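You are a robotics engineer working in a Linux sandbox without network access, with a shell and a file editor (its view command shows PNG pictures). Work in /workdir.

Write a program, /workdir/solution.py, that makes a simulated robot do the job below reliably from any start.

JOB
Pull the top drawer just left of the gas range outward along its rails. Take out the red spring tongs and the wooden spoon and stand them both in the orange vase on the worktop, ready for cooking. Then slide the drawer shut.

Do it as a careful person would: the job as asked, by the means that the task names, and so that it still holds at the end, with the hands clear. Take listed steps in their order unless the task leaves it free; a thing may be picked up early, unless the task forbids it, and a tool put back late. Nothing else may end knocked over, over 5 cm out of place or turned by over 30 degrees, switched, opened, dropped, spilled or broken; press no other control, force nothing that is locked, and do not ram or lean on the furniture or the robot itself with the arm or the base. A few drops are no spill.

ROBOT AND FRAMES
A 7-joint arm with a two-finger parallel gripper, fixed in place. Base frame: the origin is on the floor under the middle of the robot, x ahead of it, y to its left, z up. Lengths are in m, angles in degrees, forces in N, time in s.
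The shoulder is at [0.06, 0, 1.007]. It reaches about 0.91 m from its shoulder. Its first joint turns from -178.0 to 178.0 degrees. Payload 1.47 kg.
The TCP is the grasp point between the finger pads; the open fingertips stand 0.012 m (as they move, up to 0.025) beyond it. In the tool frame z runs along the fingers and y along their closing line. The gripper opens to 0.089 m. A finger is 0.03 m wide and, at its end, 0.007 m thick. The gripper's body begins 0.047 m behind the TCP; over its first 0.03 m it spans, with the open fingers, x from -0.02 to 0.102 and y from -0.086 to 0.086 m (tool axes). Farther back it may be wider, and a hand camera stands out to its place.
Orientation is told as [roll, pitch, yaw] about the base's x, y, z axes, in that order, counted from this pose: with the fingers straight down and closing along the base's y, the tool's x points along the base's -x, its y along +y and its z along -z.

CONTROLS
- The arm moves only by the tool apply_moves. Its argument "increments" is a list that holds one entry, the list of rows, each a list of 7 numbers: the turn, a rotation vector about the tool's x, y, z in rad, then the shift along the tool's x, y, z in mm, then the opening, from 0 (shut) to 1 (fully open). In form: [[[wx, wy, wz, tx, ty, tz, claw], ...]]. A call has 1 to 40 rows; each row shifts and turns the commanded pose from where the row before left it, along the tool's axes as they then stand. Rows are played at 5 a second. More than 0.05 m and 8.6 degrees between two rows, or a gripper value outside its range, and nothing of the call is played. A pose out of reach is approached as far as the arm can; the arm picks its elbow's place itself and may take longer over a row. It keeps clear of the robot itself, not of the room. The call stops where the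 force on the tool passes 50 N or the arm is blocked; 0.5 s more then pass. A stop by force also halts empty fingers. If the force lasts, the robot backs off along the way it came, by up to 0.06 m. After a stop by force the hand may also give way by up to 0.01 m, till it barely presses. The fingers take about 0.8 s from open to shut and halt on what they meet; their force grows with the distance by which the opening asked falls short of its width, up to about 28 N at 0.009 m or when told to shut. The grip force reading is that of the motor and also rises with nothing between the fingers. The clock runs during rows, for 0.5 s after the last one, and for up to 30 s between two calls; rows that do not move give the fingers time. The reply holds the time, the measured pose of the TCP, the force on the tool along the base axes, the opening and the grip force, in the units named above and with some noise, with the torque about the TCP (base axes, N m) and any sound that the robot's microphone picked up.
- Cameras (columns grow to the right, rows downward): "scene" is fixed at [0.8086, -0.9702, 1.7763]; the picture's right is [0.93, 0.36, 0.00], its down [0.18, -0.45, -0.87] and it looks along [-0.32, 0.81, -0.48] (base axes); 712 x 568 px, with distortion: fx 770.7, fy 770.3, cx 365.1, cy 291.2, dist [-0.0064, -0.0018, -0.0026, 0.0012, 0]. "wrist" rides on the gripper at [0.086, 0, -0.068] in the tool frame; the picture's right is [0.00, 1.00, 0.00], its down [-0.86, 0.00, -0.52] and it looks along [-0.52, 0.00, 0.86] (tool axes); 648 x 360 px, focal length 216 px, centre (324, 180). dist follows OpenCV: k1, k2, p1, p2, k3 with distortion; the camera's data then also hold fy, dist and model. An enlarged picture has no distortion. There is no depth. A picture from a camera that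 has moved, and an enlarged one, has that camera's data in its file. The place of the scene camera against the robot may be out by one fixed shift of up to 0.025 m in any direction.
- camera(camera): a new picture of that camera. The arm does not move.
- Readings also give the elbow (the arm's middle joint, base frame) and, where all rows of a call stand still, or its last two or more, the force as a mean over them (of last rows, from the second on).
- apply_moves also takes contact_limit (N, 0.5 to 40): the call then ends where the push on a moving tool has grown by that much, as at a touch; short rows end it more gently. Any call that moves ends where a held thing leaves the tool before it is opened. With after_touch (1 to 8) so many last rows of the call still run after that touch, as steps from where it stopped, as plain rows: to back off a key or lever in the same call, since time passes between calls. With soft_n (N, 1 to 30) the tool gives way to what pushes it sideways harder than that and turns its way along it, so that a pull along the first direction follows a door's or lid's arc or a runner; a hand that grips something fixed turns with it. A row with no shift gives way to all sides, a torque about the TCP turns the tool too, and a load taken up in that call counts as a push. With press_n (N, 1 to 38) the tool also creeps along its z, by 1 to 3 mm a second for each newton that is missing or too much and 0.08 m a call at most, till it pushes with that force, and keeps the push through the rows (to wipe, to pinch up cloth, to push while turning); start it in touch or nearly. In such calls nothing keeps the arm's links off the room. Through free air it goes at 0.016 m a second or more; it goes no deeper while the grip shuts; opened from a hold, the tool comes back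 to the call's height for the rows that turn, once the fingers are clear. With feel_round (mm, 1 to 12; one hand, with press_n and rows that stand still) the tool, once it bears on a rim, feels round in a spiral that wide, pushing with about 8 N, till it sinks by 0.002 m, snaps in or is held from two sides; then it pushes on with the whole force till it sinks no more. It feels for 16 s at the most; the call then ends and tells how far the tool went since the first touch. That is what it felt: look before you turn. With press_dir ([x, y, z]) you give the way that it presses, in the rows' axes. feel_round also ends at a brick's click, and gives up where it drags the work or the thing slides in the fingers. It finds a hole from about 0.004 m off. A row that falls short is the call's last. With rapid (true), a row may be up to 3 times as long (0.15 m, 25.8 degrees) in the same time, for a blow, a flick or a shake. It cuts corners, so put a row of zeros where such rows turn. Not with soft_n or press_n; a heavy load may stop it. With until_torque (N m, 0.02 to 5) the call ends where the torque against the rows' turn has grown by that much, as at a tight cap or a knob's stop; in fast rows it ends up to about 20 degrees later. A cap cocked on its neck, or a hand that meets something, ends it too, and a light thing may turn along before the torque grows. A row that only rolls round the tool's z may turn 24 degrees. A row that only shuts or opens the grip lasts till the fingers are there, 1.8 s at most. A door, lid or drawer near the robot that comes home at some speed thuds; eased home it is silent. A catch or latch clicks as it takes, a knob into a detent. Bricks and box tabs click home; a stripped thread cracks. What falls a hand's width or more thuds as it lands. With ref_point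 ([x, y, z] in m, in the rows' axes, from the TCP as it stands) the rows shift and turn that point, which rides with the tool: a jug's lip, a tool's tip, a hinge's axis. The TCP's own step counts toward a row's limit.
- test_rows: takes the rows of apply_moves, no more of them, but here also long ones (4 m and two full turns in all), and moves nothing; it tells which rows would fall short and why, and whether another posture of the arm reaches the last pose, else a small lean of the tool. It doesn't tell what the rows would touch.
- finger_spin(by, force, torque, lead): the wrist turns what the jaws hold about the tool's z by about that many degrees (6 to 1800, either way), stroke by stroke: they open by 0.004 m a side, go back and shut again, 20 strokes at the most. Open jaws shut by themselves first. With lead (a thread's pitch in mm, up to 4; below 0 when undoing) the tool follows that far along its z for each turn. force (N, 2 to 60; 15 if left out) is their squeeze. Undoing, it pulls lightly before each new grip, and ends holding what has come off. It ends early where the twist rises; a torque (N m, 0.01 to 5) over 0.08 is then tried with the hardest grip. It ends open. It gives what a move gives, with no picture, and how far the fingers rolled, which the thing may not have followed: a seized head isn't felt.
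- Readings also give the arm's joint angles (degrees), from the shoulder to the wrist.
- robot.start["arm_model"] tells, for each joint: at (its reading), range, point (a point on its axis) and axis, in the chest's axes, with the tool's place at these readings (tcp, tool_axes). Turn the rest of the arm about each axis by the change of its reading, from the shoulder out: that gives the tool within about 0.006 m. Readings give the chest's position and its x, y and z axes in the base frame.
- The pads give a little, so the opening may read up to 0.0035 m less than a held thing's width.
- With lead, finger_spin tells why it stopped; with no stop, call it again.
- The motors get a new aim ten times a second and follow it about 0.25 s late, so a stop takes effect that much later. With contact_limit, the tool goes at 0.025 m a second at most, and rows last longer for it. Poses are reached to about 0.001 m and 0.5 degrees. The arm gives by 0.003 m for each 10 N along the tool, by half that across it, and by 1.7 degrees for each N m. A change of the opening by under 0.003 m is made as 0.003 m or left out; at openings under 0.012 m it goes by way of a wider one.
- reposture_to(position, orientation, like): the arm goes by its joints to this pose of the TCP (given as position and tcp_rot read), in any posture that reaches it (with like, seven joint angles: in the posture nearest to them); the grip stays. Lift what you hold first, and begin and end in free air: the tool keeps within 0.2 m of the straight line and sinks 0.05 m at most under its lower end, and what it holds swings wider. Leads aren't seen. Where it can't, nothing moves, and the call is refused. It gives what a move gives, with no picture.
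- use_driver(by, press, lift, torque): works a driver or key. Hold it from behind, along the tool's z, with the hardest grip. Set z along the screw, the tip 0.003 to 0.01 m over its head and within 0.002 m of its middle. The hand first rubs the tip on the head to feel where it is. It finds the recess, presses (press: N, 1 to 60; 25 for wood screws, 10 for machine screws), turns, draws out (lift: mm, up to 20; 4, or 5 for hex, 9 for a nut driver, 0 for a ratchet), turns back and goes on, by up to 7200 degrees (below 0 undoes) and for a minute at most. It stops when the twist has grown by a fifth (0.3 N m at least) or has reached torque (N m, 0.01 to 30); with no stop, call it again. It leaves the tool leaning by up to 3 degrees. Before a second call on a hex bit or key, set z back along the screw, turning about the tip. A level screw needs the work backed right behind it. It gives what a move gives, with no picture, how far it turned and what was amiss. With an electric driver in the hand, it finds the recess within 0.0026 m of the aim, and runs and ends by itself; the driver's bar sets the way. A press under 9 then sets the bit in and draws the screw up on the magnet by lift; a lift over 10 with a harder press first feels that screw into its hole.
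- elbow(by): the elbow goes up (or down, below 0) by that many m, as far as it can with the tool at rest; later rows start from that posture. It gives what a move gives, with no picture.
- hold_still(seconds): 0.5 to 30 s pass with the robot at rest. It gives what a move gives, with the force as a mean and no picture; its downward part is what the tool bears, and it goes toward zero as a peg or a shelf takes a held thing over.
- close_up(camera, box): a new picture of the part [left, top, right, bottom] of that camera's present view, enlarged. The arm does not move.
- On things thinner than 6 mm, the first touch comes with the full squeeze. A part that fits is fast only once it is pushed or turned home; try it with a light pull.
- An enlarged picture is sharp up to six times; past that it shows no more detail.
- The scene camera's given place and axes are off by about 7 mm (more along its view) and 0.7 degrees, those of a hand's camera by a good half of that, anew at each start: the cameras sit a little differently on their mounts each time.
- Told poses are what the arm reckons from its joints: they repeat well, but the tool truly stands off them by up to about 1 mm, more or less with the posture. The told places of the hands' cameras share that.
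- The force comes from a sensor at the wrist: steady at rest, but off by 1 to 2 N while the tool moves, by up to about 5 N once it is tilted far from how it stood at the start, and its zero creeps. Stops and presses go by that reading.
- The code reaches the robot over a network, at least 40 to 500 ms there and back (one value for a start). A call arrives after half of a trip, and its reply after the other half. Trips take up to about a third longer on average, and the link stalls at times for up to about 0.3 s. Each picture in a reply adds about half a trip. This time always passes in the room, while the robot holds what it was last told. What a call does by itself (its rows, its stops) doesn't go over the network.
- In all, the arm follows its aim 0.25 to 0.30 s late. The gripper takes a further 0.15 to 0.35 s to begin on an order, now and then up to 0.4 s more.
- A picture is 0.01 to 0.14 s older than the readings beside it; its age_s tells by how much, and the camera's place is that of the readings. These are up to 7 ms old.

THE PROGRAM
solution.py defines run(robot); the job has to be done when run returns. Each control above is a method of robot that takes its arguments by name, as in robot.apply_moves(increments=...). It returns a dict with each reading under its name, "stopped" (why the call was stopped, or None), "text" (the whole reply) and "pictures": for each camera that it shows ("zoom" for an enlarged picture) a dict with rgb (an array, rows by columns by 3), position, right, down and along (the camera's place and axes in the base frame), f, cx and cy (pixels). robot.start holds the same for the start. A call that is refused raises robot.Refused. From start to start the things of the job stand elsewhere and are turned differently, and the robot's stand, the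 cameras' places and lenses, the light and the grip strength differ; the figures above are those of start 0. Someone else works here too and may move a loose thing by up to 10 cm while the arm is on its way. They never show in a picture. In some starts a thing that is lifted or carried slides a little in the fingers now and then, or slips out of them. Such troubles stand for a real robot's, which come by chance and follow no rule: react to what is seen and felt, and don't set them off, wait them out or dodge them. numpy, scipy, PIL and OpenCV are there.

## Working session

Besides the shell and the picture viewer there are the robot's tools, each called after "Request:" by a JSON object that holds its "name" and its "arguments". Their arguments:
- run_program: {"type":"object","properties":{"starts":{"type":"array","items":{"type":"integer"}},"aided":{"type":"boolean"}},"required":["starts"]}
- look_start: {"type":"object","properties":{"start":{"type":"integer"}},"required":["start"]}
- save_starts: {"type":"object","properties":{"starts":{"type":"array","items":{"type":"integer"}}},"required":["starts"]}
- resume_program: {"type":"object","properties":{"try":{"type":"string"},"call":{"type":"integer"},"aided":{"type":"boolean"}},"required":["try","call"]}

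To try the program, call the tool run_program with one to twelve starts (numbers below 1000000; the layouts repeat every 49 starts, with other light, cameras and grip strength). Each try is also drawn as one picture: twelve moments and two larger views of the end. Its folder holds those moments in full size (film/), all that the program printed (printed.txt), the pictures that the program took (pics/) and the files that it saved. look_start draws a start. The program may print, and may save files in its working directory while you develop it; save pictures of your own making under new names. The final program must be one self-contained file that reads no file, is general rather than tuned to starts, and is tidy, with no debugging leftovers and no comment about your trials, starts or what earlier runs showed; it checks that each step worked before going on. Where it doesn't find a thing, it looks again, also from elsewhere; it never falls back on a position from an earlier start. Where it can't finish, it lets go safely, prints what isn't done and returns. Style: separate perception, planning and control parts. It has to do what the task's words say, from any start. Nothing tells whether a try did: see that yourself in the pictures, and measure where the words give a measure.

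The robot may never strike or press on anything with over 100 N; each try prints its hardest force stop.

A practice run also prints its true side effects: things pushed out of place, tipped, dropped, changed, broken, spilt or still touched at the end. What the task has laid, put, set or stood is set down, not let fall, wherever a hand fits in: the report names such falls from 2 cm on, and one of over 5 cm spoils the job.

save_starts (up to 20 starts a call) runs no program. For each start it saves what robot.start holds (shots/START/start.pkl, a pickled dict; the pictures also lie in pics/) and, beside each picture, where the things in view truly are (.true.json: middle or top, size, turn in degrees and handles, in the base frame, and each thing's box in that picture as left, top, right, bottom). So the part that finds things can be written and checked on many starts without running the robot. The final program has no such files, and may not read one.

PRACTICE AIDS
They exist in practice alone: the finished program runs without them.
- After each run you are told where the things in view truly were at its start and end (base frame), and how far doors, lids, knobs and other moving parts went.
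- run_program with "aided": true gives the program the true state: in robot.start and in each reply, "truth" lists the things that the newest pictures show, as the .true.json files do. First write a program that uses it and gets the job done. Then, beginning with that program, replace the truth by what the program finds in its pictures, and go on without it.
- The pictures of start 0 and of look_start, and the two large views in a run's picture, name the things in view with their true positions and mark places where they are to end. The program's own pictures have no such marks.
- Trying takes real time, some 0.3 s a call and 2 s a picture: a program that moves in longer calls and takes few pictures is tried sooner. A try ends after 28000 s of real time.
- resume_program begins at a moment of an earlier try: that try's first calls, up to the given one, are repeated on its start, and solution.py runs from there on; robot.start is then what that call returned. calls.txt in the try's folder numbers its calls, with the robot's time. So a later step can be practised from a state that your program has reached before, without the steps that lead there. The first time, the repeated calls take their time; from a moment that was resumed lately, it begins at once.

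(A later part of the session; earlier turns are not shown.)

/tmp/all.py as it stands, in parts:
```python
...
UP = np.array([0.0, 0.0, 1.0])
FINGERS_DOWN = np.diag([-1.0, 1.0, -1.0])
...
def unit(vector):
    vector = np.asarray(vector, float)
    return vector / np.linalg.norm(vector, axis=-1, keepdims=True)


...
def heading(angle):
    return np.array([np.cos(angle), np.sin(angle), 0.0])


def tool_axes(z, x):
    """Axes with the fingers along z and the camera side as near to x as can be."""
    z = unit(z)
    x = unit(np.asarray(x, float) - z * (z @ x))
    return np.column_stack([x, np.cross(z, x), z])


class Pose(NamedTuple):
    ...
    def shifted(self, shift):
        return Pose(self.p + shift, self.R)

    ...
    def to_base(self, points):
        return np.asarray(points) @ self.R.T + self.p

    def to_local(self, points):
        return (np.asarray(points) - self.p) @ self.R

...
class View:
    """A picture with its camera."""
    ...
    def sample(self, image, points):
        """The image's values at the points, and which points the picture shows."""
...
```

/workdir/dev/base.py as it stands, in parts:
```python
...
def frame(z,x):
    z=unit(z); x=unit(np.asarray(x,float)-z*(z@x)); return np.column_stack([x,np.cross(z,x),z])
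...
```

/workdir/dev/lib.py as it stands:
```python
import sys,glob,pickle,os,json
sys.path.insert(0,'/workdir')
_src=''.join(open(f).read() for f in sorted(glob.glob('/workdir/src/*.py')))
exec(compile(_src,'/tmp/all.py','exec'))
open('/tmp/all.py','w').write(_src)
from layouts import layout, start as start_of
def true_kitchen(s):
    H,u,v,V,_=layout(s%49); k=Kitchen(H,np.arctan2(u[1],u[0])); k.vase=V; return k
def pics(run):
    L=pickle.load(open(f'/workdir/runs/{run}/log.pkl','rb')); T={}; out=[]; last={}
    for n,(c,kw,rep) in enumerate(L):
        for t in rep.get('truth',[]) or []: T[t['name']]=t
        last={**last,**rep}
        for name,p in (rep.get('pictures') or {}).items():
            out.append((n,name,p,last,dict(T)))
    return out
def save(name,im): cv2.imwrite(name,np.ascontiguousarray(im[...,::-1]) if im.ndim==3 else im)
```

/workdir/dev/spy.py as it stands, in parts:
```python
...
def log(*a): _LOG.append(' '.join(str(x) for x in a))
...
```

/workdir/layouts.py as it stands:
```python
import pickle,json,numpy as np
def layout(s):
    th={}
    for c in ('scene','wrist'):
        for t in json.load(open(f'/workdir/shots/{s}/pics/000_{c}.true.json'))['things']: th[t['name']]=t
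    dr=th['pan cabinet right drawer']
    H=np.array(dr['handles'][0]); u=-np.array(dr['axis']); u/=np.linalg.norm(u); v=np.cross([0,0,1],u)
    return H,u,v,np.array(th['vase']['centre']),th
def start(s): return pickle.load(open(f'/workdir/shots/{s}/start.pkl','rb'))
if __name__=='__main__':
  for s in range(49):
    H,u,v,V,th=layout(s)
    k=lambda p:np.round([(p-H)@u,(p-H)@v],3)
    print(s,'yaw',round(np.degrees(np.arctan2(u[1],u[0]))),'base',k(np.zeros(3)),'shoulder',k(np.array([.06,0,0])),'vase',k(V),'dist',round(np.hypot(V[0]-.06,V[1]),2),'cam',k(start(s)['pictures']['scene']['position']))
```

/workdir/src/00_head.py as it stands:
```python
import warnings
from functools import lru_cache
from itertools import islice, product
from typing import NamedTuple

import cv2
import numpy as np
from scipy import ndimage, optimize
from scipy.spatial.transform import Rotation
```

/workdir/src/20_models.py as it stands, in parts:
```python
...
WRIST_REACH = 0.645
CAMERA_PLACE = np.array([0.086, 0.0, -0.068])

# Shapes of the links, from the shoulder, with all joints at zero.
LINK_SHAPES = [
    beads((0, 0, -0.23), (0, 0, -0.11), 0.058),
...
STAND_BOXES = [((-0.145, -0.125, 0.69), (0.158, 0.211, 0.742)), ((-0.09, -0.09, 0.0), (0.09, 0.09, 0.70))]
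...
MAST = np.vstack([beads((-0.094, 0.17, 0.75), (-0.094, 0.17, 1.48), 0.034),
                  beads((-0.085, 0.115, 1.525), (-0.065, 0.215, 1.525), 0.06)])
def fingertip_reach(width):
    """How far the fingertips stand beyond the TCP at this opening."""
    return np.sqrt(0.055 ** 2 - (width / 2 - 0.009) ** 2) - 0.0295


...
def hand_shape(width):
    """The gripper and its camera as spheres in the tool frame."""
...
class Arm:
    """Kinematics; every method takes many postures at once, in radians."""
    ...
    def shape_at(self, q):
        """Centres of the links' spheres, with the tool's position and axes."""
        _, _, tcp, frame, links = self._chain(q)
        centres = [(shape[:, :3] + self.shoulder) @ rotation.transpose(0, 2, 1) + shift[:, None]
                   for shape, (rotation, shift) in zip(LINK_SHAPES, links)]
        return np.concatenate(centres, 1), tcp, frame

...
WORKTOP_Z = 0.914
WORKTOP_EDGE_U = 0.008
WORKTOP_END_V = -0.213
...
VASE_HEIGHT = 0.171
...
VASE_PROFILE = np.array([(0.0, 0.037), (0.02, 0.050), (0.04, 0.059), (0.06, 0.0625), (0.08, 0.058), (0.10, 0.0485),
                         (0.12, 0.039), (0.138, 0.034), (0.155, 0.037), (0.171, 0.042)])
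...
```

View /tmp/v/a.png

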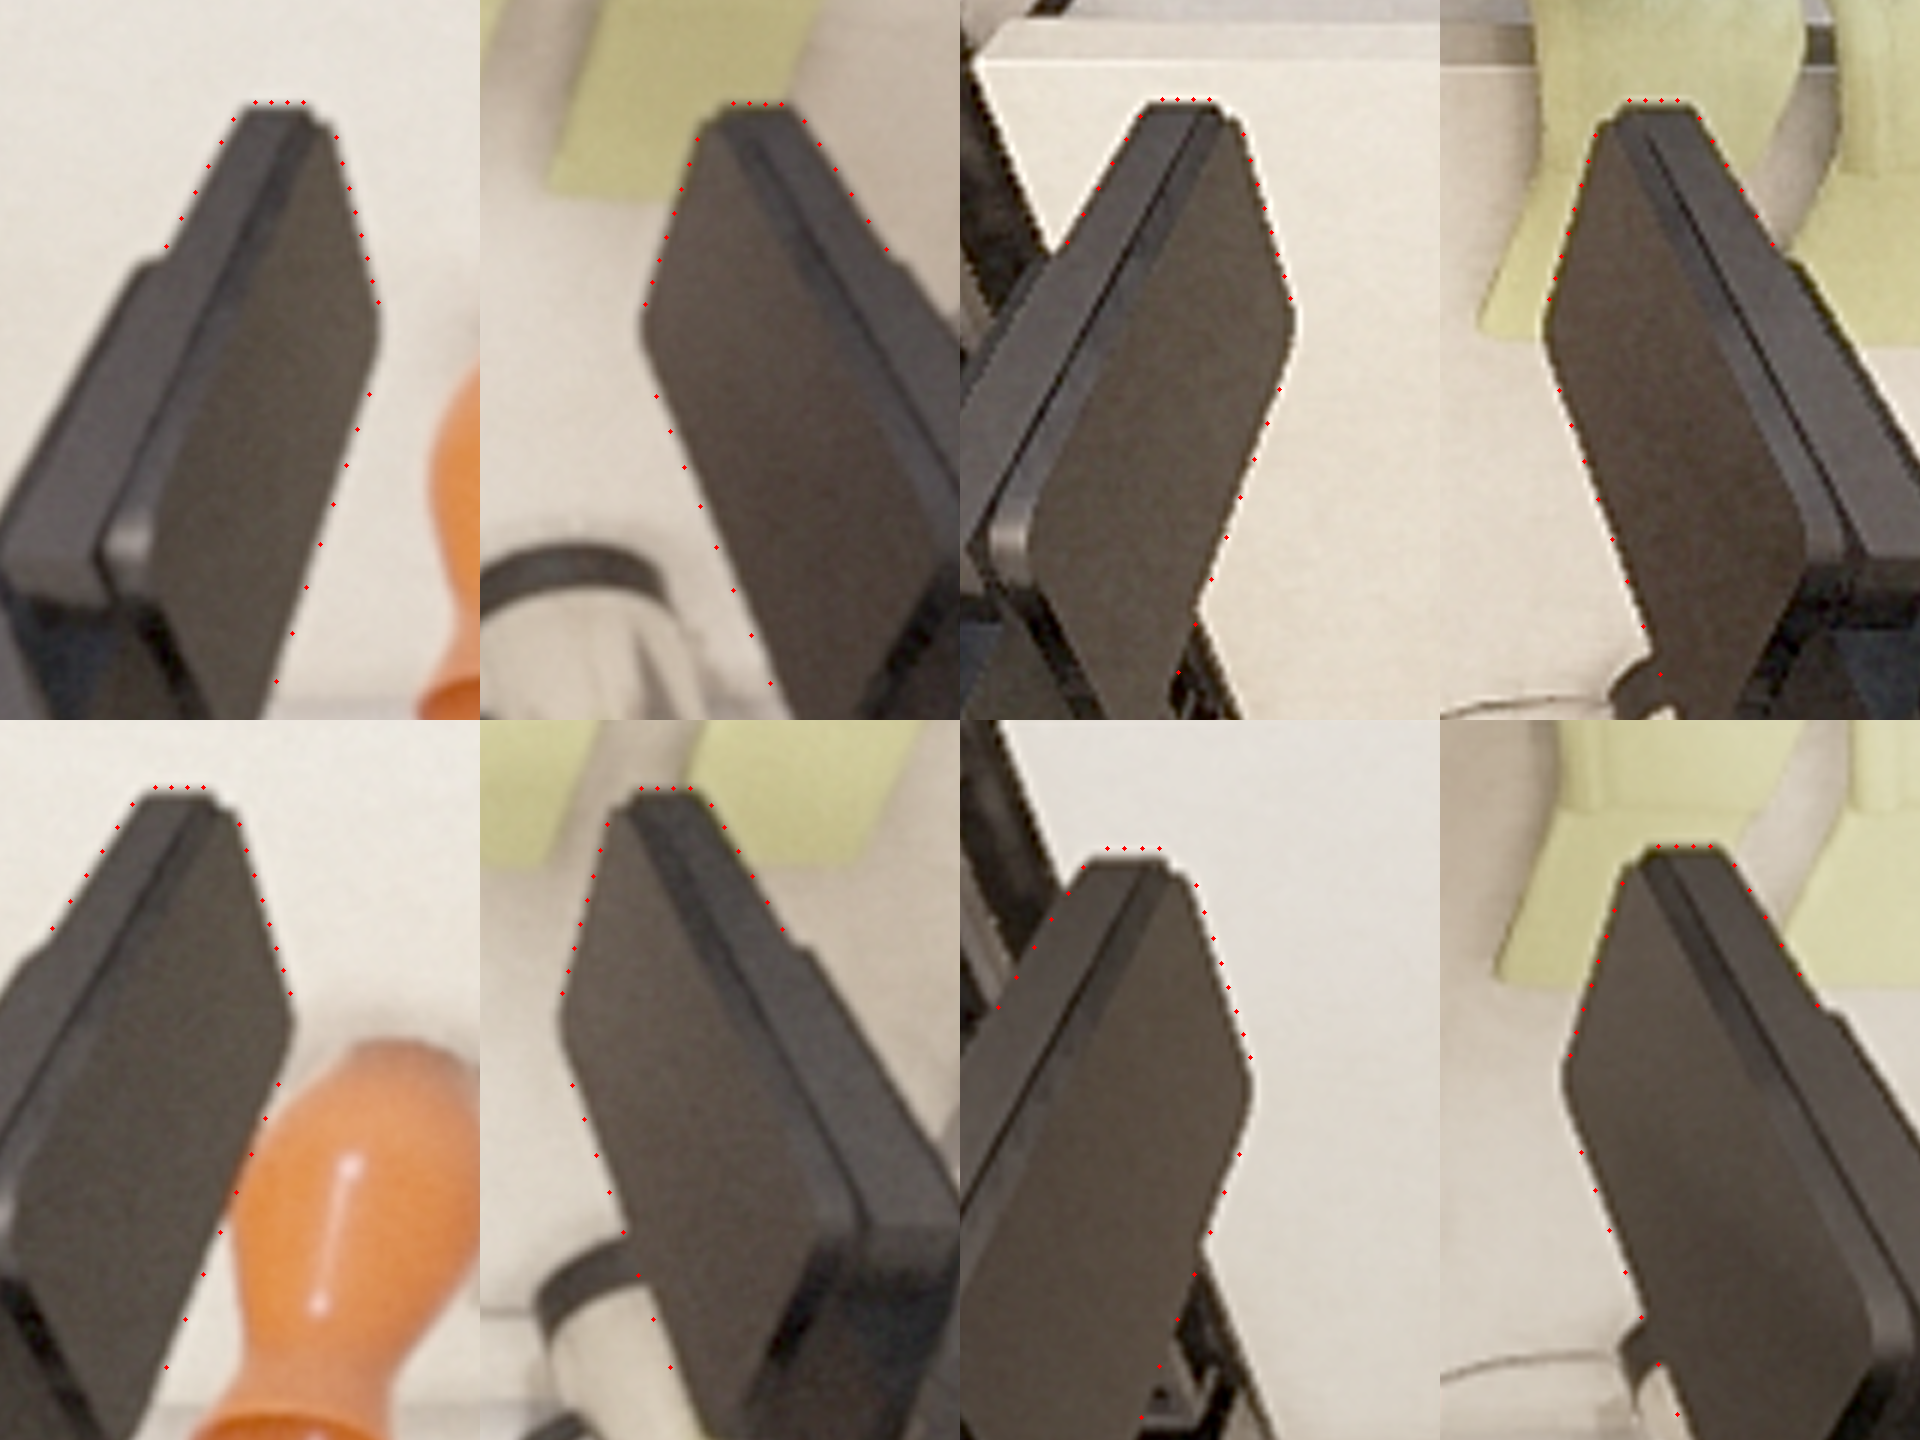

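```bash
cd /workdir && cat >> dev/lib.py <<'E'
def tagged(run):
    """pictures of a run with the TAG that preceded them: (tag,cam,picture,readings,truth,n)"""
    tags=[l.split()[1] for l in open(f'/workdir/runs/{run}/calls.log') if l.startswith('TAG')]
    P=[p for p in pics(run) if p[0]>0]
    return tags,P
def tool_of(st):
    R=Rotation.from_euler('xyz',st['tcp_rot'],degrees=True).as_matrix()@FINGERS_DOWN; return Pose(np.array(st['position']),R)
def gam(im,g=.6): return (255*(np.asarray(im)/255)**g).astype(np.uint8)
def grid(ims,cols):
    h=max(i.shape[0] for i in ims); w=max(i.shape[1] for i in ims); ims=[np.pad(i,((0,h-i.shape[0]),(0,w-i.shape[1]),(0,0))) for i in ims]
    ims+=[ims[0]*0]*(-len(ims)%cols); return np.vstack([np.hstack(ims[i:i+cols]) for i in range(0,len(ims),cols)])
E
python - <<'E'
exec(open('/workdir/dev/lib.py').read())
ims=[]
for r in ('010_start0','010_start17','010_start34','010_start45'):
    tags,P=tagged(r); print(r,tags,[(p[0],p[1]) for p in P])
    for p in [p for p in P if p[1]=='wrist'][:3]: ims.append(np.asarray(p[2]['rgb']))
save('/tmp/v/a.png',grid(ims,3))
for r in ('013_start2',):
    tags,P=tagged(r); print(r,tags,[(p[0],p[1]) for p in P])
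E
```

```text
010_start0 ['corner', 'pregrip', 'top', 'deep'] [(2, 'wrist'), (6, 'wrist'), (15, 'wrist'), (21, 'wrist'), (22, 'scene')]
010_start17 ['corner', 'pregrip', 'top', 'deep'] [(2, 'wrist'), (7, 'wrist'), (16, 'wrist'), (18, 'wrist'), (19, 'scene')]
010_start34 ['corner', 'pregrip', 'pregrip', 'top', 'deep'] [(3, 'wrist'), (8, 'wrist'), (17, 'wrist'), (25, 'wrist'), (28, 'wrist'), (29, 'scene')]
010_start45 ['corner', 'pregrip', 'pregrip', 'top', 'deep'] [(2, 'wrist'), (7, 'wrist'), (16, 'wrist'), (27, 'wrist'), (29, 'wrist'), (30, 'scene')]
013_start2 ['pregrip', 'top', 'aim', 'aim', 'after', 'aim', 'aim', 'after', 'aim', 'aim', 'hover', 'hover', 'stood', 'stood', 'after', 'aim', 'aim', 'hover', 'hover', 'stood', 'stood', 'pregrip', 'end'] [(5, 'wrist'), (15, 'wrist'), (21, 'wrist'), (23, 'wrist'), (30, 'wrist'), (33, 'wrist'), (35, 'wrist'), (38, 'wrist'), (41, 'wrist'), (43, 'wrist'), (52, 'wrist'), (53, 'zoom'), (58, 'wrist'), (59, 'zoom'), (60, 'wrist'), (64, 'wrist'), (66, 'wrist'), (76, 'wrist'), (77, 'zoom'), (86, 'wrist'), (87, 'zoom'), (92, 'wrist'), (100, 'scene')]
```

View /tmp/v/a.png

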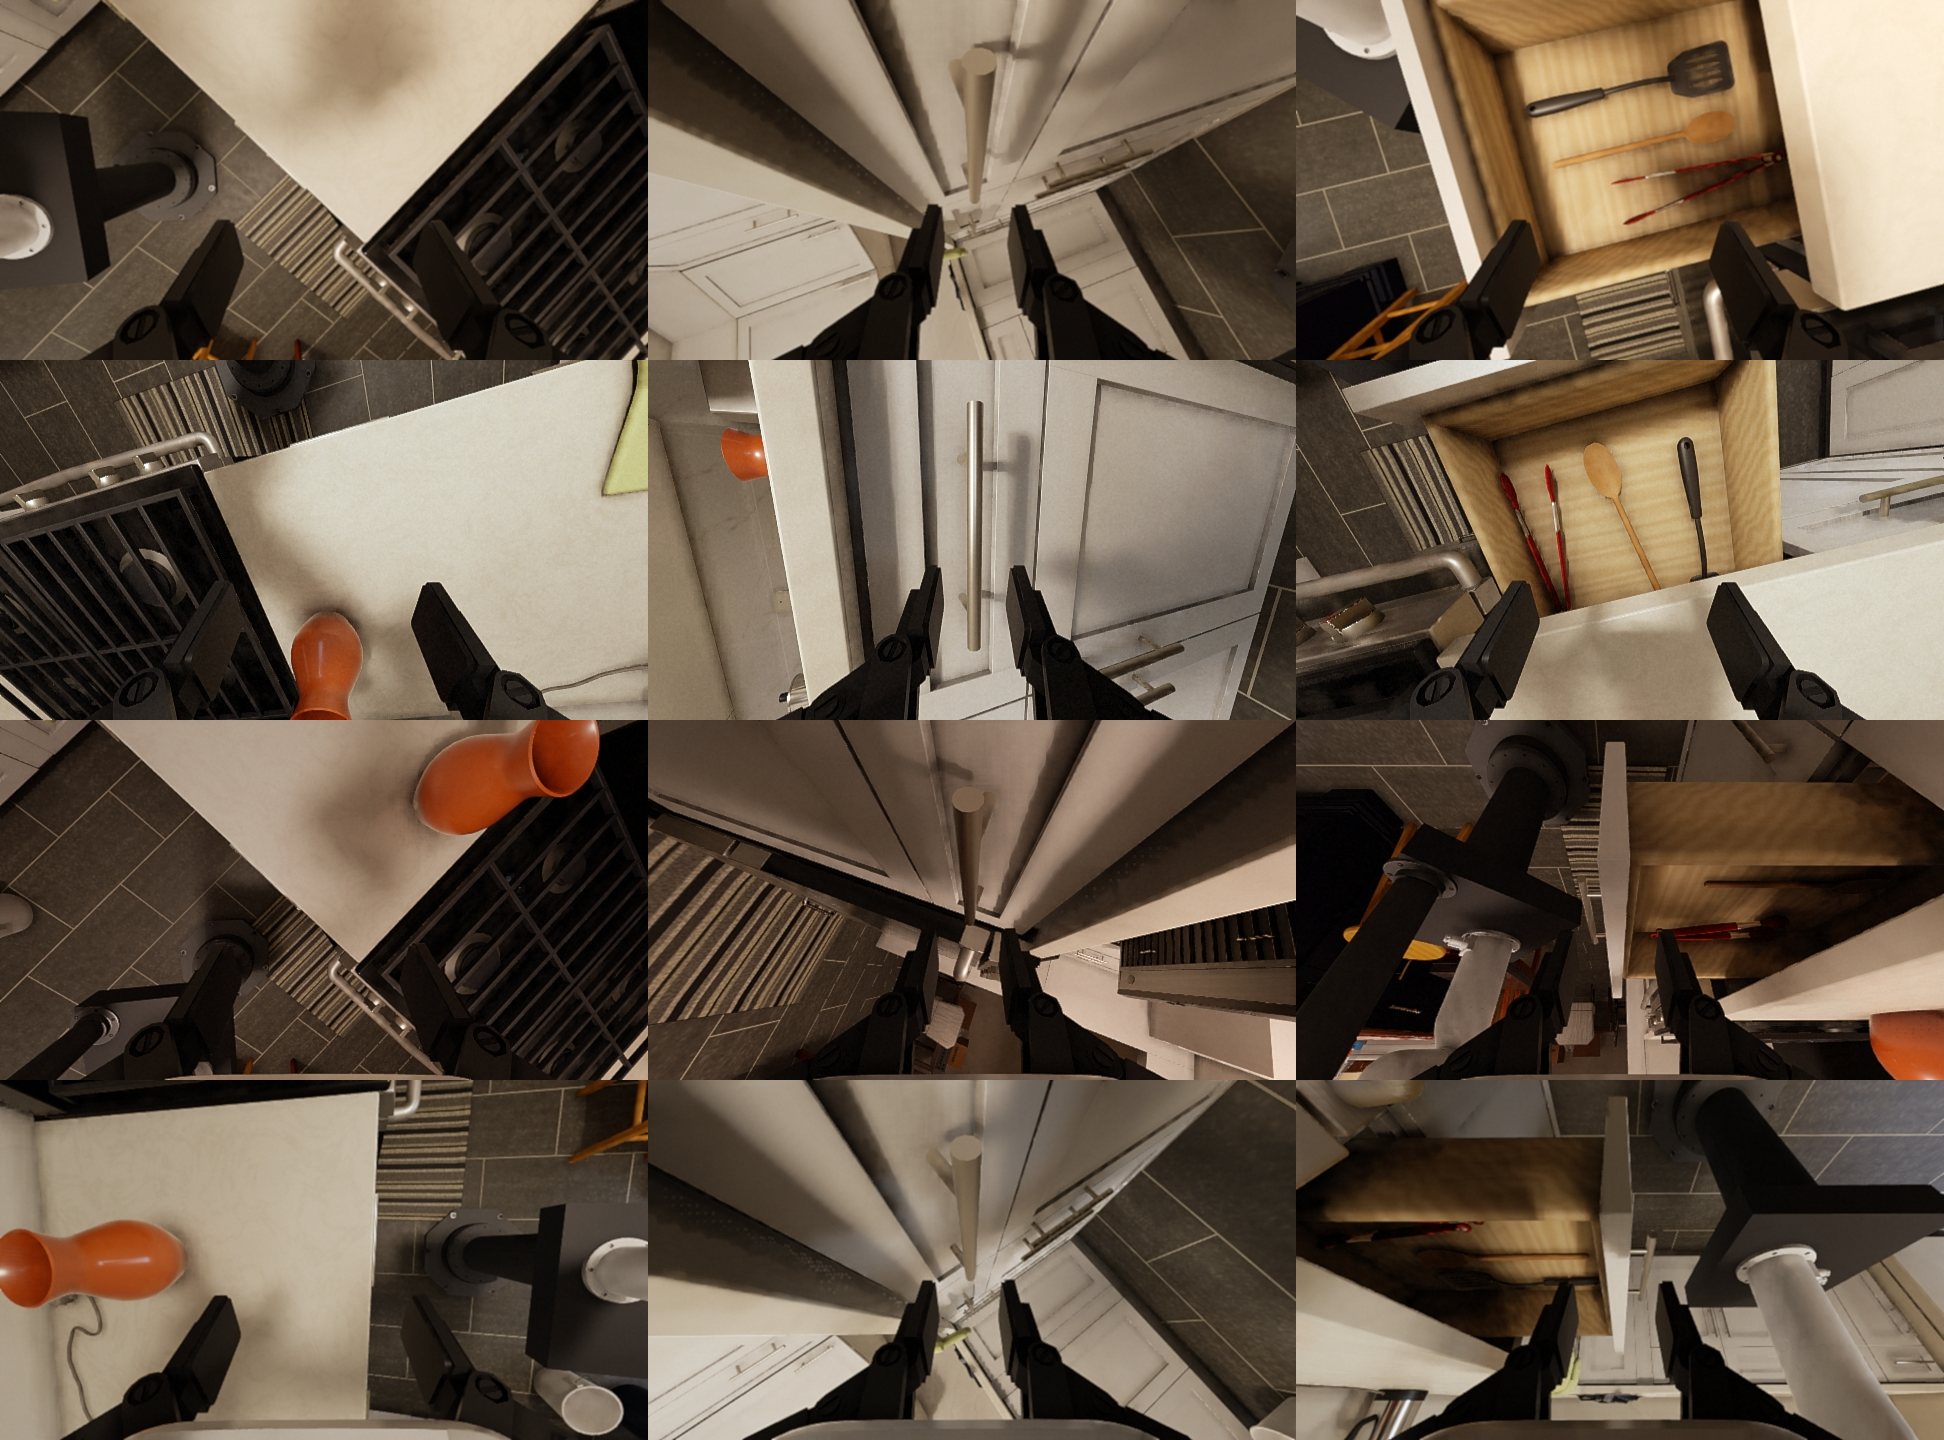

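```bash
cd /workdir && python - <<'E'
exec(open('/workdir/dev/lib.py').read())
tags,P=tagged('013_start2')
for p in P:
    if p[1]!='wrist': print(p[1],{k:(np.round(v,3).tolist() if k!='rgb' else np.shape(v)) for k,v in p[2].items() if k!='model'})
print({k:(np.round(v,3).tolist() if k!='rgb' else np.shape(v)) for k,v in start_of(2)['pictures']['scene'].items() if k!='model'})
# colour statistics of vase, in scene pictures
import colorsys
for s in range(0,49,5):
    k=true_kitchen(s); v=View(start_of(s)['pictures']['scene']); 
    pts=np.array([[*k.vase[:2],z] for z in (.95,.975,1.0)]); c=v.sample(v.rgb.astype(float),pts)[0]; w=v.sample(v.rgb.astype(float),k.frame.to_base([[.1,-.18,.914],[.3,-.18,.914]]))[0]
    print(s,c.round().tolist(),w.round().tolist())
E
```

```text
zoom {'position': [1.408, 0.051, 1.823], 'right': [0.284, 0.959, 0.0], 'down': [0.518, -0.153, -0.842], 'along': [-0.807, 0.239, -0.54], 'f': 1532.1, 'cx': 1.3, 'cy': 429.2, 'age_s': 0.05, 'rgb': (571, 712, 3)}
zoom {'position': [1.408, 0.051, 1.823], 'right': [0.284, 0.959, 0.0], 'down': [0.518, -0.153, -0.842], 'along': [-0.807, 0.239, -0.54], 'f': 1532.1, 'cx': 1.3, 'cy': 429.2, 'age_s': 0.035, 'rgb': (571, 712, 3)}
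zoom {'position': [1.408, 0.051, 1.823], 'right': [0.284, 0.959, 0.0], 'down': [0.518, -0.153, -0.842], 'along': [-0.807, 0.239, -0.54], 'f': 1532.1, 'cx': 1.3, 'cy': 429.2, 'age_s': 0.025, 'rgb': (571, 712, 3)}
zoom {'position': [1.408, 0.051, 1.823], 'right': [0.284, 0.959, 0.0], 'down': [0.518, -0.153, -0.842], 'along': [-0.807, 0.239, -0.54], 'f': 1532.1, 'cx': 1.3, 'cy': 429.2, 'age_s': 0.036, 'rgb': (571, 712, 3)}
scene {'position': [1.408, 0.051, 1.823], 'right': [0.284, 0.959, 0.0], 'down': [0.518, -0.153, -0.842], 'along': [-0.807, 0.239, -0.54], 'f': 770.7, 'cx': 365.1, 'cy': 291.2, 'fy': 770.3, 'dist': [-0.006, -0.002, -0.003, 0.001, 0.0], 'age_s': 0.03, 'rgb': (568, 712, 3)}
{'position': [1.408, 0.051, 1.823], 'right': [0.284, 0.959, 0.0], 'down': [0.518, -0.153, -0.842], 'along': [-0.807, 0.239, -0.54], 'f': 770.7, 'cx': 365.1, 'cy': 291.2, 'fy': 770.3, 'dist': [-0.006, -0.002, -0.003, 0.001, 0.0], 'age_s': 0.029, 'rgb': (568, 712, 3)}
0 [[174.0, 69.0, 18.0], [179.0, 71.0, 17.0], [177.0, 67.0, 16.0]] [[214.0, 196.0, 169.0], [205.0, 184.0, 157.0]]
5 [[190.0, 136.0, 116.0], [187.0, 117.0, 92.0], [166.0, 91.0, 51.0]] [[197.0, 191.0, 169.0], [177.0, 166.0, 143.0]]
10 [[176.0, 77.0, 29.0], [180.0, 79.0, 29.0], [178.0, 77.0, 26.0]] [[214.0, 200.0, 180.0], [203.0, 185.0, 164.0]]
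15 [[159.0, 69.0, 29.0], [158.0, 66.0, 27.0], [155.0, 65.0, 22.0]] [[175.0, 163.0, 145.0], [162.0, 147.0, 129.0]]
20 [[184.0, 85.0, 39.0], [189.0, 81.0, 28.0], [187.0, 77.0, 25.0]] [[223.0, 206.0, 185.0], [214.0, 193.0, 169.0]]
25 [[138.0, 46.0, 8.0], [122.0, 44.0, 12.0], [96.0, 41.0, 19.0]] [[192.0, 176.0, 149.0], [176.0, 159.0, 130.0]]
30 [[157.0, 64.0, 21.0], [164.0, 72.0, 28.0], [168.0, 84.0, 46.0]] [[195.0, 181.0, 160.0], [181.0, 165.0, 141.0]]
35 [[179.0, 78.0, 37.0], [175.0, 75.0, 31.0], [146.0, 63.0, 31.0]] [[205.0, 191.0, 172.0], [194.0, 175.0, 156.0]]
40 [[158.0, 72.0, 35.0], [159.0, 75.0, 40.0], [154.0, 63.0, 23.0]] [[175.0, 152.0, 131.0], [160.0, 138.0, 113.0]]
45 [[142.0, 62.0, 27.0], [150.0, 56.0, 16.0], [150.0, 56.0, 15.0]] [[39.0, 31.0, 26.0], [32.0, 26.0, 20.0]]
```

```bash
cd /workdir && cat > src/30_view.py <<'E'
# ======================================================================
# Perception: pictures
# ======================================================================

def search(score, spans, steps, rounds=4):
    """The numbers within plus or minus the spans that score best, found on ever finer grids, and their score."""
    steps = np.array(steps, float)
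    reach = np.round(np.array(spans) / steps)
    best = np.zeros(len(steps))
    for _ in range(rounds):
        axes = [np.arange(-count, count + 1) * step for count, step in zip(reach, steps)]
        trials = best + np.stack(np.meshgrid(*axes), -1).reshape(-1, len(steps))
        scores = np.concatenate([score(part) for part in np.array_split(trials, len(trials) // 500 + 1)])
        best, steps, reach = trials[np.argmax(scores)], steps / 2.5, np.minimum(reach, 2)
    return best, scores.max()


def ramp(values, low, high):
    return np.clip((values - low) / (high - low), 0, 1)


def box_corners(low, high):
    return np.array(list(product(*zip(low, high))), float)


class View:
    """A picture with its camera, and the part of it that nothing known covers."""

    def __init__(self, picture, tool=None, width=None):
        self.rgb = np.asarray(picture["rgb"])
        axes = np.column_stack([picture["right"], picture["down"], picture["along"]])
        self.camera = Pose(np.array(picture["position"], float), Rotation.from_matrix(axes).as_matrix())
        self.focal = np.array([picture["f"], picture.get("fy", picture["f"])], float)
        self.centre = np.array([picture["cx"], picture["cy"]], float) - 0.5
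        self.dist = np.array(picture.get("dist", np.zeros(5)), float)
        self.size = np.array(self.rgb.shape[1::-1])
        self.tool, self.width = tool, width
        self.covered = np.zeros(self.rgb.shape[:2], np.uint8)

    def project(self, points):
        """Pixels of the points; those behind the camera land far outside the picture."""
        local = self.camera.to_local(points)
        flat = local[..., :2] / np.maximum(local[..., 2:], 1e-4)
        if self.dist.any():
            k1, k2, p1, p2, k3 = self.dist
            x, y = np.moveaxis(np.clip(flat, -2, 2), -1, 0)
            square = x * x + y * y
            scale = 1 + square * (k1 + square * (k2 + square * k3))
            flat = np.stack([x * scale + 2 * p1 * x * y + p2 * (square + 2 * x * x),
                             y * scale + 2 * p2 * x * y + p1 * (square + 2 * y * y)], -1)
        return np.where(local[..., 2:] > 1e-3, flat * self.focal + self.centre, -1e4)

    def on_level(self, pixels, z):
        """Where the pixels' rays meet a level plane."""
        flat = (np.asarray(pixels, float) - self.centre) / self.focal
        rays = np.concatenate([flat, np.ones_like(flat[..., :1])], -1) @ self.camera.R.T
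        return self.camera.p + rays * (z - self.camera.p[2]) / np.minimum(rays[..., 2:], -1e-3)

    def sample(self, image, points):
        """The image's values at the points, and which points the picture shows."""
        pixels = self.project(points)
        shown = ((pixels >= 0) & (pixels <= self.size - 1)).all(-1)
        x, y = np.moveaxis(np.clip(pixels, 0, self.size - 1), -1, 0)
        values = ndimage.map_coordinates(image, [y, x], order=1, mode="nearest")
        return values, shown & (self.covered[(y + 0.5).astype(int), (x + 0.5).astype(int)] == 0)

    def cover_hull(self, points):
        """Marks what a convex body hides; only its corners in front of the camera count."""
        pixels = self.project(points[self.camera.to_local(points)[:, 2] > 0.004])
        if len(pixels) > 2:
            cv2.fillConvexPoly(self.covered, cv2.convexHull(np.round(pixels).astype(np.int32)), 1)

    def cover_spheres(self, spheres):
        across = np.array([heading(angle) for angle in np.arange(10) * np.pi / 5])
        for *centre, radius in spheres:
            self.cover_hull(centre + radius * across @ tool_axes(centre - self.camera.p, [0.3, 0.2, 1]).T)

    def cover_hand(self):
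        for corners in finger_hulls(self.width):
            self.cover_hull(self.tool.to_base(corners))

    @cached_property
    def grey(self):
        return cv2.GaussianBlur(self.rgb.mean(2).astype(np.float32), (0, 0), 0.7)

    @cached_property
    def logs(self):
        """The logarithms of red, green and blue, whose differences do not change with the light's strength."""
        return np.log(cv2.GaussianBlur(self.rgb.astype(np.float32), (0, 0), 0.6) + 5).transpose(2, 0, 1)

    @cached_property
    def orange(self):
        red, green, blue = self.logs
        return ramp(red - blue, 0.5, 1.1) * ramp(red - green, 0.45, 0.6) * ramp(red - green, 2.0, 1.6)


def finger_hulls(width):
    """Corners, in the tool frame, of the bodies that the hand camera sees of its own gripper."""
    half, tip = width / 2, fingertip_reach(width)
    hulls = [box_corners((-0.04, -0.04, -0.056), (0.0375, 0.04, -0.0495))]
    for side in (-1, 1):
        hulls += [box_corners((-0.017, half - 0.001, tip - 0.046), (0.017, half + 0.009, tip + 0.002)) * [1, side, 1],
                  box_corners((-0.017, half, tip - 0.046), (0.018, half + 0.013, tip - 0.018)) * [1, side, 1],
                  box_corners((-0.017, half + 0.002, tip - 0.075), (0.02, half + 0.04, tip - 0.037)) * [1, side, 1]]
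    return hulls


def blank_view(tool, width):
    """The view that the hand camera would have with the tool at this pose."""
    right, down, along = (tool.R @ WRIST_AXES).T
    view = View({"rgb": np.zeros((*WRIST_SIZE[::-1], 3), np.uint8), "position": tool.to_base(CAMERA_PLACE),
                 "right": right, "down": down, "along": along,
                 "f": WRIST_FOCAL, "cx": WRIST_SIZE[0] / 2, "cy": WRIST_SIZE[1] / 2}, tool, width)
    view.cover_hand()
    return view


class Outline(NamedTuple):
    """Points along edges, each with the direction to the edge's lighter side."""
    points: np.ndarray
    sides: np.ndarray

    @classmethod
    def of(cls, *edges):
        """From edges given as first point, last point, number of points and direction."""
        return cls(np.vstack([np.linspace(first, last, count) for first, last, count, _ in edges]),
                   np.vstack([np.tile(unit(side), (count, 1)) for _, _, count, side in edges]))

    def flanks(self, reach):
        return np.array([self.points + reach * self.sides, self.points - reach * self.sides])


def contrast(view, image, flanks):
    """How much lighter the image is on the first of flanks[..., 2, point] than on the second; 0 where unseen."""
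    values, shown = view.sample(image, flanks)
    return (values[..., 0, :] - values[..., 1, :]) * shown.all(-2), shown.all(-2)


def finger_outline(width):
    half, tip = width / 2, fingertip_reach(width)
    near, far, back = 0.015, -0.015, half + 0.007
    edges = [((near, half + 0.002, tip), (near, back - 0.001, tip), 6, (0, 0, 1)),
             ((near - 0.004, half, tip), (far + 0.005, half, tip), 8, (0, -1, 0)),
             ((far, half, tip - 0.006), (far, half, tip - 0.03), 8, (0, -1, 0)),
             ((near, back, tip - 0.002), (near, back, tip - 0.015), 6, (0, 1, 0))]
    one = Outline.of(*edges)
    return Outline(*(np.vstack([part, part * [1, -1, 1]]) for part in one))


def hand_camera_offset(views):
    """How far, in the tool frame, the hand camera sits off its told place, from where it sees the fingers."""
    def score(offsets):
        total = 0
        for view in views:
            flanks = finger_outline(view.width).flanks(0.0005)
            total = total + contrast(view, view.grey, view.tool.to_base(flanks - offsets[:, None, None]))[0].mean(-1)
        return total * (1 - 300 * (offsets ** 2).sum(1))

    return search(score, [0.011] * 3, [0.001] * 3, 3)


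E
python - <<'E'
import re
s=open('/workdir/src/00_head.py').read().replace('from functools import lru_cache','from functools import cached_property, lru_cache'); open('/workdir/src/00_head.py','w').write(s)
s=open('/workdir/src/20_models.py').read().replace('''CAMERA_PLACE = np.array([0.086, 0.0, -0.068])
''','''CAMERA_PLACE = np.array([0.086, 0.0, -0.068])
WRIST_AXES = np.array([[0.0, -0.856, -0.517], [1.0, 0.0, 0.0], [0.0, -0.517, 0.856]])
WRIST_FOCAL, WRIST_SIZE = 216.0, (648, 360)
'''); open('/workdir/src/20_models.py','w').write(s)
E
cat > src/32_room.py <<'E'
# ======================================================================
# Perception: the vase, the worktop and the drawer
# ======================================================================

VASE_LEVELS = np.linspace(0, VASE_HEIGHT, 30)
VASE_RADII = np.interp(VASE_LEVELS, *VASE_PROFILE.T)


def beside_vase(eye, points, vase):
    """How far the rays from the eye through points[..., point] pass outside the vase; negative if they meet it."""
    rays = unit(points - eye)[..., None, :]
    rings = np.stack(np.broadcast_arrays(vase[..., 0:1], vase[..., 1:2], WORKTOP_Z + VASE_LEVELS), -1) - eye
    rings = rings[..., None, :, :]
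    misses = (rings * rays).sum(-1, keepdims=True) * rays - rings
    across = unit(np.cross(rays, UP + 1e-6))
    sideways, upward = (misses * across).sum(-1), (misses * np.cross(across, rays)).sum(-1)
    flattening = np.maximum(np.abs(rays[..., 2]), 0.12)
    scaled = np.hypot(sideways, upward / flattening) + 1e-9
    return ((scaled - VASE_RADII) * scaled / (np.hypot(sideways, upward / flattening ** 2) + 1e-9)).min(-1)


def vase_match(view, vase, shifts, spread):
    """How well the orange in the picture fills the vase's silhouette when that is shifted; 1 at best."""
    middle = np.array([*vase[:2], WORKTOP_Z + VASE_HEIGHT / 2])
    axes = tool_axes(middle - view.camera.p, UP + 0.01)
    cells = np.arange(-0.15, 0.15, max(0.004, spread / 3))
    points = middle + np.stack(np.meshgrid(cells, cells), -1).reshape(-1, 2) @ axes[:, :2].T
    outside = beside_vase(view.camera.p, points, vase)
    near = np.abs(outside) < spread
    inside = 1 - 2 * ramp(outside[near], -0.002, 0.002)
    values, shown = view.sample(view.orange, points[near] + shifts[:, None])
    return ((2 * values - 1) * inside * shown).sum(1) / np.maximum(shown.sum(1), 0.6 * len(inside))


def fit_vase(view, guess, span):
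    """The vase's place on the worktop near the guess, and how well it fits."""
    vase, match = np.array([*guess[:2], WORKTOP_Z]), 0.0
    for span, spread in ((span, 0.03), (0.008, 0.012), (0.003, 0.008)):
        shift, match = search(lambda shifts: vase_match(view, vase, shifts @ np.eye(3)[:2], spread),
                              [span] * 2, [min(span / 3, 0.008)] * 2, 3)
        vase = vase + [*shift, 0]
    return vase, match


def find_vase(view):
    """The place of the orange patch that is most like the vase, or None."""
    _, _, stats, centres = cv2.connectedComponentsWithStats((view.orange > 0.5).astype(np.uint8))
    largest = [1 + i for i in np.argsort(-stats[1:, cv2.CC_STAT_AREA])[:4] if stats[1 + i, cv2.CC_STAT_AREA] > 150]
    guesses = [view.on_level(centres[i], WORKTOP_Z + 0.08) for i in largest]
    fits = [fit_vase(view, guess, 0.07) for guess in guesses if np.linalg.norm(guess[:2]) < 1.3]
    vase, match = max(fits, key=lambda fit: fit[1], default=(None, 0))
    return vase if match > 0.4 else None


def scene_camera_offset(view, vase):
    """How far the scene camera stands off its told place, from where it sees the vase whose place is known."""
    axes = tool_axes(vase + VASE_HEIGHT / 2 * UP - view.camera.p, UP)
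    told = view.camera
    for spans, steps, spread in (([0.05, 0.05, 0], [0.006, 0.006, 1], 0.03), ([0.004, 0.004, 0.03], [0.002, 0.002, 0.01], 0.008)):
        shift, match = search(lambda shifts: vase_match(view, vase, -shifts @ axes.T, spread), spans, steps, 3)
        view.camera = view.camera.shifted(axes @ shift)
    return view.camera.p - told.p, match


WORKTOP_OUTLINE = Outline.of(((WORKTOP_EDGE_U, WORKTOP_END_V + 0.02, WORKTOP_Z), (WORKTOP_EDGE_U, 0.28, WORKTOP_Z), 24, (1, 0, 0)),
                             ((0.04, WORKTOP_END_V, WORKTOP_Z), (0.50, WORKTOP_END_V, WORKTOP_Z), 24, (0, 1, 0)))


def on_trial(places, points):
    """Points told in the kitchen's axes, for each of the kitchen's trial places (x, y and angle)."""
    x, y, angle = places.T.reshape(3, -1, *[1] * (points.ndim - 1))
    u, v, z = np.moveaxis(points, -1, 0)
    return np.stack(np.broadcast_arrays(x + u * np.cos(angle) - v * np.sin(angle),
                                        y + u * np.sin(angle) + v * np.cos(angle), z), -1)


def find_kitchen(views, vase):
    """Roughly the kitchen's place (x, y and angle): where the light worktop under the vase ends at the dark range."""
    light = np.array([(u, v, WORKTOP_Z) for u in (0.035, 0.12, 0.25, 0.42) for v in (-0.18, -0.1, 0.05, 0.22)])
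    dark = np.array([(u, v, WORKTOP_Z + 0.02) for u in (0.07, 0.18, 0.3, 0.45) for v in (-0.26, -0.36, -0.55)])
    images = [np.log(cv2.GaussianBlur(view.grey, (0, 0), 1.5) + 10) for view in views]
    images = [image - np.percentile(image[view.covered == 0], 92) for view, image in zip(views, images)]

    def score(places, reach):
        total = 0
        for view, image in zip(views, images):
            for points, sign in ((light, 1), (dark, -1)):
                values, shown = view.sample(image, on_trial(places, points))
                total = total + (sign * (2 * ramp(values, -1.1, -0.4) - 1) * shown).mean(-1)
            steps = contrast(view, image, on_trial(places, WORKTOP_OUTLINE.flanks(reach)))[0]
            total = total + np.clip(steps / np.repeat([0.3, 1.0], 24), -1, 1).mean(-1) * 2
        return total

    u, v, angle = (axis.ravel() for axis in np.meshgrid(
        np.arange(0.04, 0.60, 0.025), np.arange(-0.17, 0.45, 0.025), np.radians(np.arange(0, 360, 4))))
    places = np.column_stack([vase[0] - u * np.cos(angle) + v * np.sin(angle),
                              vase[1] - u * np.sin(angle) - v * np.cos(angle), angle])
    places = places[places[:, 0] * np.cos(angle) + places[:, 1] * np.sin(angle) > 0.15]
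    scores = np.concatenate([score(part, 0.025) for part in np.array_split(places, len(places) // 2000 + 1)])
    fits = [(search(lambda shifts: score(place + shifts, 0.012), [0.024, 0.024, 0.05], [0.008, 0.008, 0.017], 2), place)
            for place in places[np.argsort(-scores)[:12]]]
    (shift, match), place = max(fits, key=lambda fit: fit[0][1])
    return place + shift, match


def fit_kitchen(view, place, span):
    """The kitchen's place from the worktop's front edge and end, and how clearly each of the two shows."""
    image = np.log(view.grey + 10)
    for image, reach, span, step in ((image, 0.005, span, 0.004), (view.grey / 100, 0.0015, 0.004, 0.001)):
        def steps(places):
            return contrast(view, image, on_trial(places, WORKTOP_OUTLINE.flanks(reach)))[0]

        place = place + search(lambda shifts: steps(place + shifts).mean(-1), [span, span, 2.5 * span], [step, step, 2.5 * step], 3)[0]
    return place, (steps(place[None]) > 0.15).reshape(2, -1).mean(1)


E
cat > /tmp/t1.py <<'E'
exec(open('/workdir/dev/lib.py').read())
import time
def views_of(st):
    arm=Arm(st); tool=tool_of(st); q=np.radians(st['joint angles'])
    S=View(st['pictures']['scene']); W=View(st['pictures']['wrist'],tool,st['grip_width'])
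    links=np.column_stack([arm.shape_at(q[None])[0][0],arm.radii])
    S.cover_spheres(np.vstack([links,tool.place(hand_shape(st['grip_width'])),MAST])); W.cover_hand(); W.cover_spheres(np.vstack([links[arm.link_of<5],MAST]))
    for v in (S,W): v.cover_hull(box_corners(*STAND_BOXES[0])) if 0 else None
    return S,W
for s in map(int,sys.argv[1:]):
    t0=time.time(); st=start_of(s); k=true_kitchen(s); S,W=views_of(st)
    vase=find_vase(S); t1=time.time()
    if vase is None: print(s,'NO VASE'); continue
    pl,m=find_kitchen([S,W],vase)
    print(s,'vase',((vase-k.vase)[:2]*1000).round(),'kitchen',(k.frame.to_local([*pl[:2],0])[:2]*1000).round(),round((np.degrees(pl[2]-k.angle)+180)%360-180,1),'m%.2f'%m,'t%.1f %.1f'%(t1-t0,time.time()-t1),flush=True)
E
(OMP_NUM_THREADS=1 python /tmp/t1.py $(seq 0 24) > /tmp/o1 2>&1 &  OMP_NUM_THREADS=1 python /tmp/t1.py $(seq 25 48) > /tmp/o2 2>&1; wait); paste /tmp/o1 /tmp/o2
```

```text
0 vase [-6. -4.] kitchen [-14.  -1.] 0.3 m6.40 t0.4 0.6	25 vase [ -8. -31.] kitchen [-30.  -0.] -1.3 m5.68 t0.2 0.6
1 vase [-19. -34.] kitchen [-147.   12.] -2.5 m5.44 t0.2 0.6	26 vase [14. 18.] kitchen [-2.  6.] -0.4 m6.26 t0.2 0.7
2 vase [-10. -28.] kitchen [-46.   8.] 0.1 m5.41 t0.2 0.7	27 vase [-14.   1.] kitchen [-15.   8.] 0.5 m6.14 t0.2 0.7
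3 NO VASE	28 vase [-13.  32.] kitchen [-7. 17.] -0.2 m6.09 t0.2 0.7
4 vase [ 6. 12.] kitchen [ 5. -4.] 0.3 m5.63 t0.4 0.6	29 vase [ 3. 22.] kitchen [ 0. -5.] -1.3 m5.04 t0.2 0.7
5 NO VASE	30 vase [14. -3.] kitchen [ -2. -16.] -0.7 m4.99 t0.2 0.7
6 vase [-18.  17.] kitchen [-17.   2.] 0.3 m5.86 t0.6 0.5	31 vase [-12.   9.] kitchen [-41.  18.] -2.3 m6.70 t0.2 0.7
7 vase [-30.  49.] kitchen [-27. -22.] 1.2 m5.33 t0.2 0.7	32 vase [-18.   3.] kitchen [-25.  -5.] 0.4 m7.09 t0.6 0.7
8 NO VASE	33 vase [27. -5.] kitchen [-6.  7.] -0.7 m7.03 t0.2 0.7
9 vase [10. 22.] kitchen [-14.  14.] -1.8 m6.71 t0.2 0.7	34 vase [-20.   5.] kitchen [-9. 13.] -0.3 m5.95 t0.6 0.7
10 vase [-22.  10.] kitchen [-28.   1.] 0.3 m5.45 t0.2 0.7	35 NO VASE
11 vase [-0. -4.] kitchen [-12.   4.] 0.8 m6.37 t0.2 0.7	36 vase [28. -7.] kitchen [ -3. -13.] -1.4 m6.58 t0.5 0.7
12 vase [-20.  -8.] kitchen [-17.  -3.] -0.2 m4.82 t0.2 0.6	37 vase [ 29. -18.] kitchen [-29. -11.] 0.3 m6.09 t0.3 0.7
13 vase [-8. -4.] kitchen [-17.   8.] 0.4 m5.91 t0.2 0.7	38 vase [11. 13.] kitchen [-8.  5.] -0.3 m6.46 t0.2 0.7
14 vase [ 26. -18.] kitchen [-22.   9.] -1.4 m5.22 t0.2 0.7	39 vase [-23. -14.] kitchen [-51. -17.] 4.9 m5.65 t0.3 0.6
15 vase [  9. -24.] kitchen [-18. -15.] -0.8 m5.49 t0.2 0.7	40 vase [18.  4.] kitchen [-0. -1.] 0.4 m6.32 t0.2 0.7
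16 vase [25. 10.] kitchen [-2. -1.] -0.8 m5.88 t0.2 0.7	41 vase [-23.  13.] kitchen [-14.  20.] -0.8 m6.00 t0.6 0.7
17 vase [12.  3.] kitchen [-2.  8.] -0.9 m6.23 t0.3 0.6	42 vase [ 16. -20.] kitchen [ -1. -11.] 0.8 m6.90 t0.3 0.7
18 vase [ 3. 15.] kitchen [-15.  10.] 0.3 m7.48 t0.2 0.6	43 vase [-10.  -5.] kitchen [-14.   8.] -0.4 m6.61 t0.6 0.7
19 NO VASE	44 vase [-4. 12.] kitchen [-14.   2.] 0.2 m5.66 t0.2 0.7
20 vase [-7. 27.] kitchen [-6. -4.] -0.8 m5.76 t0.2 0.7	45 vase [ 5. 26.] kitchen [-31.  27.] 1.1 m5.13 t0.2 0.7
21 vase [18. 17.] kitchen [-6.  0.] 0.1 m5.78 t0.2 0.6	46 vase [ -8. -11.] kitchen [-18.   4.] -2.9 m6.52 t0.4 0.5
22 NO VASE	47 vase [45. 12.] kitchen [9. 5.] -0.4 m5.32 t0.2 0.6
23 vase [  9. -10.] kitchen [-22.  -7.] -0.6 m6.97 t0.2 0.7	48 vase [-17.   7.] kitchen [-23.  18.] -2.4 m6.01 t0.6 0.6
24 vase [  4. -16.] kitchen [-83.  -8.] -0.9 m5.61 t0.2 0.7	
```

```bash
cd /workdir && sed -i 's/^for s in map(int,sys.argv\[1:\]):/for s in map(int,sys.argv[1:] if __name__=="__main__" else []):/' /tmp/t1.py && cat > /tmp/t2.py <<'E'
__name__='x'
exec(open('/tmp/t1.py').read())
ims=[]
for s in (3,5,8,19,22,35):
    st=start_of(s); k=true_kitchen(s); S,W=views_of(st); c=S.project(k.vase).astype(int)
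    im=S.rgb.copy(); im[S.covered>0]//=2; o=np.repeat((S.orange*255).astype(np.uint8)[...,None],3,2)
    sl=np.s_[max(c[1]-100,0):c[1]+100,max(c[0]-100,0):c[0]+100]; ims.append(np.vstack([im[sl],o[sl]])); print(s,S.rgb[c[1],c[0]],fit_vase(S,k.vase,.05)[1])
for s in (1,24,2,39,31,46):
    st=start_of(s); S,W=views_of(st); a=S.rgb.copy(); a[S.covered>0]//=2; b=W.rgb.copy(); b[W.covered>0]=b[W.covered>0]//2+60
    ims.append(np.vstack([cv2.resize(a,(320,250),interpolation=cv2.INTER_AREA),cv2.resize(b,(320,178),interpolation=cv2.INTER_AREA)]))
save('/tmp/v/a.png',grid(ims,6))
E
python /tmp/t2.py
```

```text
3 [149  73  33] 0.3953135412482718
5 [167  93  53] 0.3709714287361717
8 [167  63  14] 0.37864375651527515
19 [169  86  47] 0.3839671477863239
22 [194  90  35] 0.38621794920027097
35 [146  65  33] 0.3832821549648069
```

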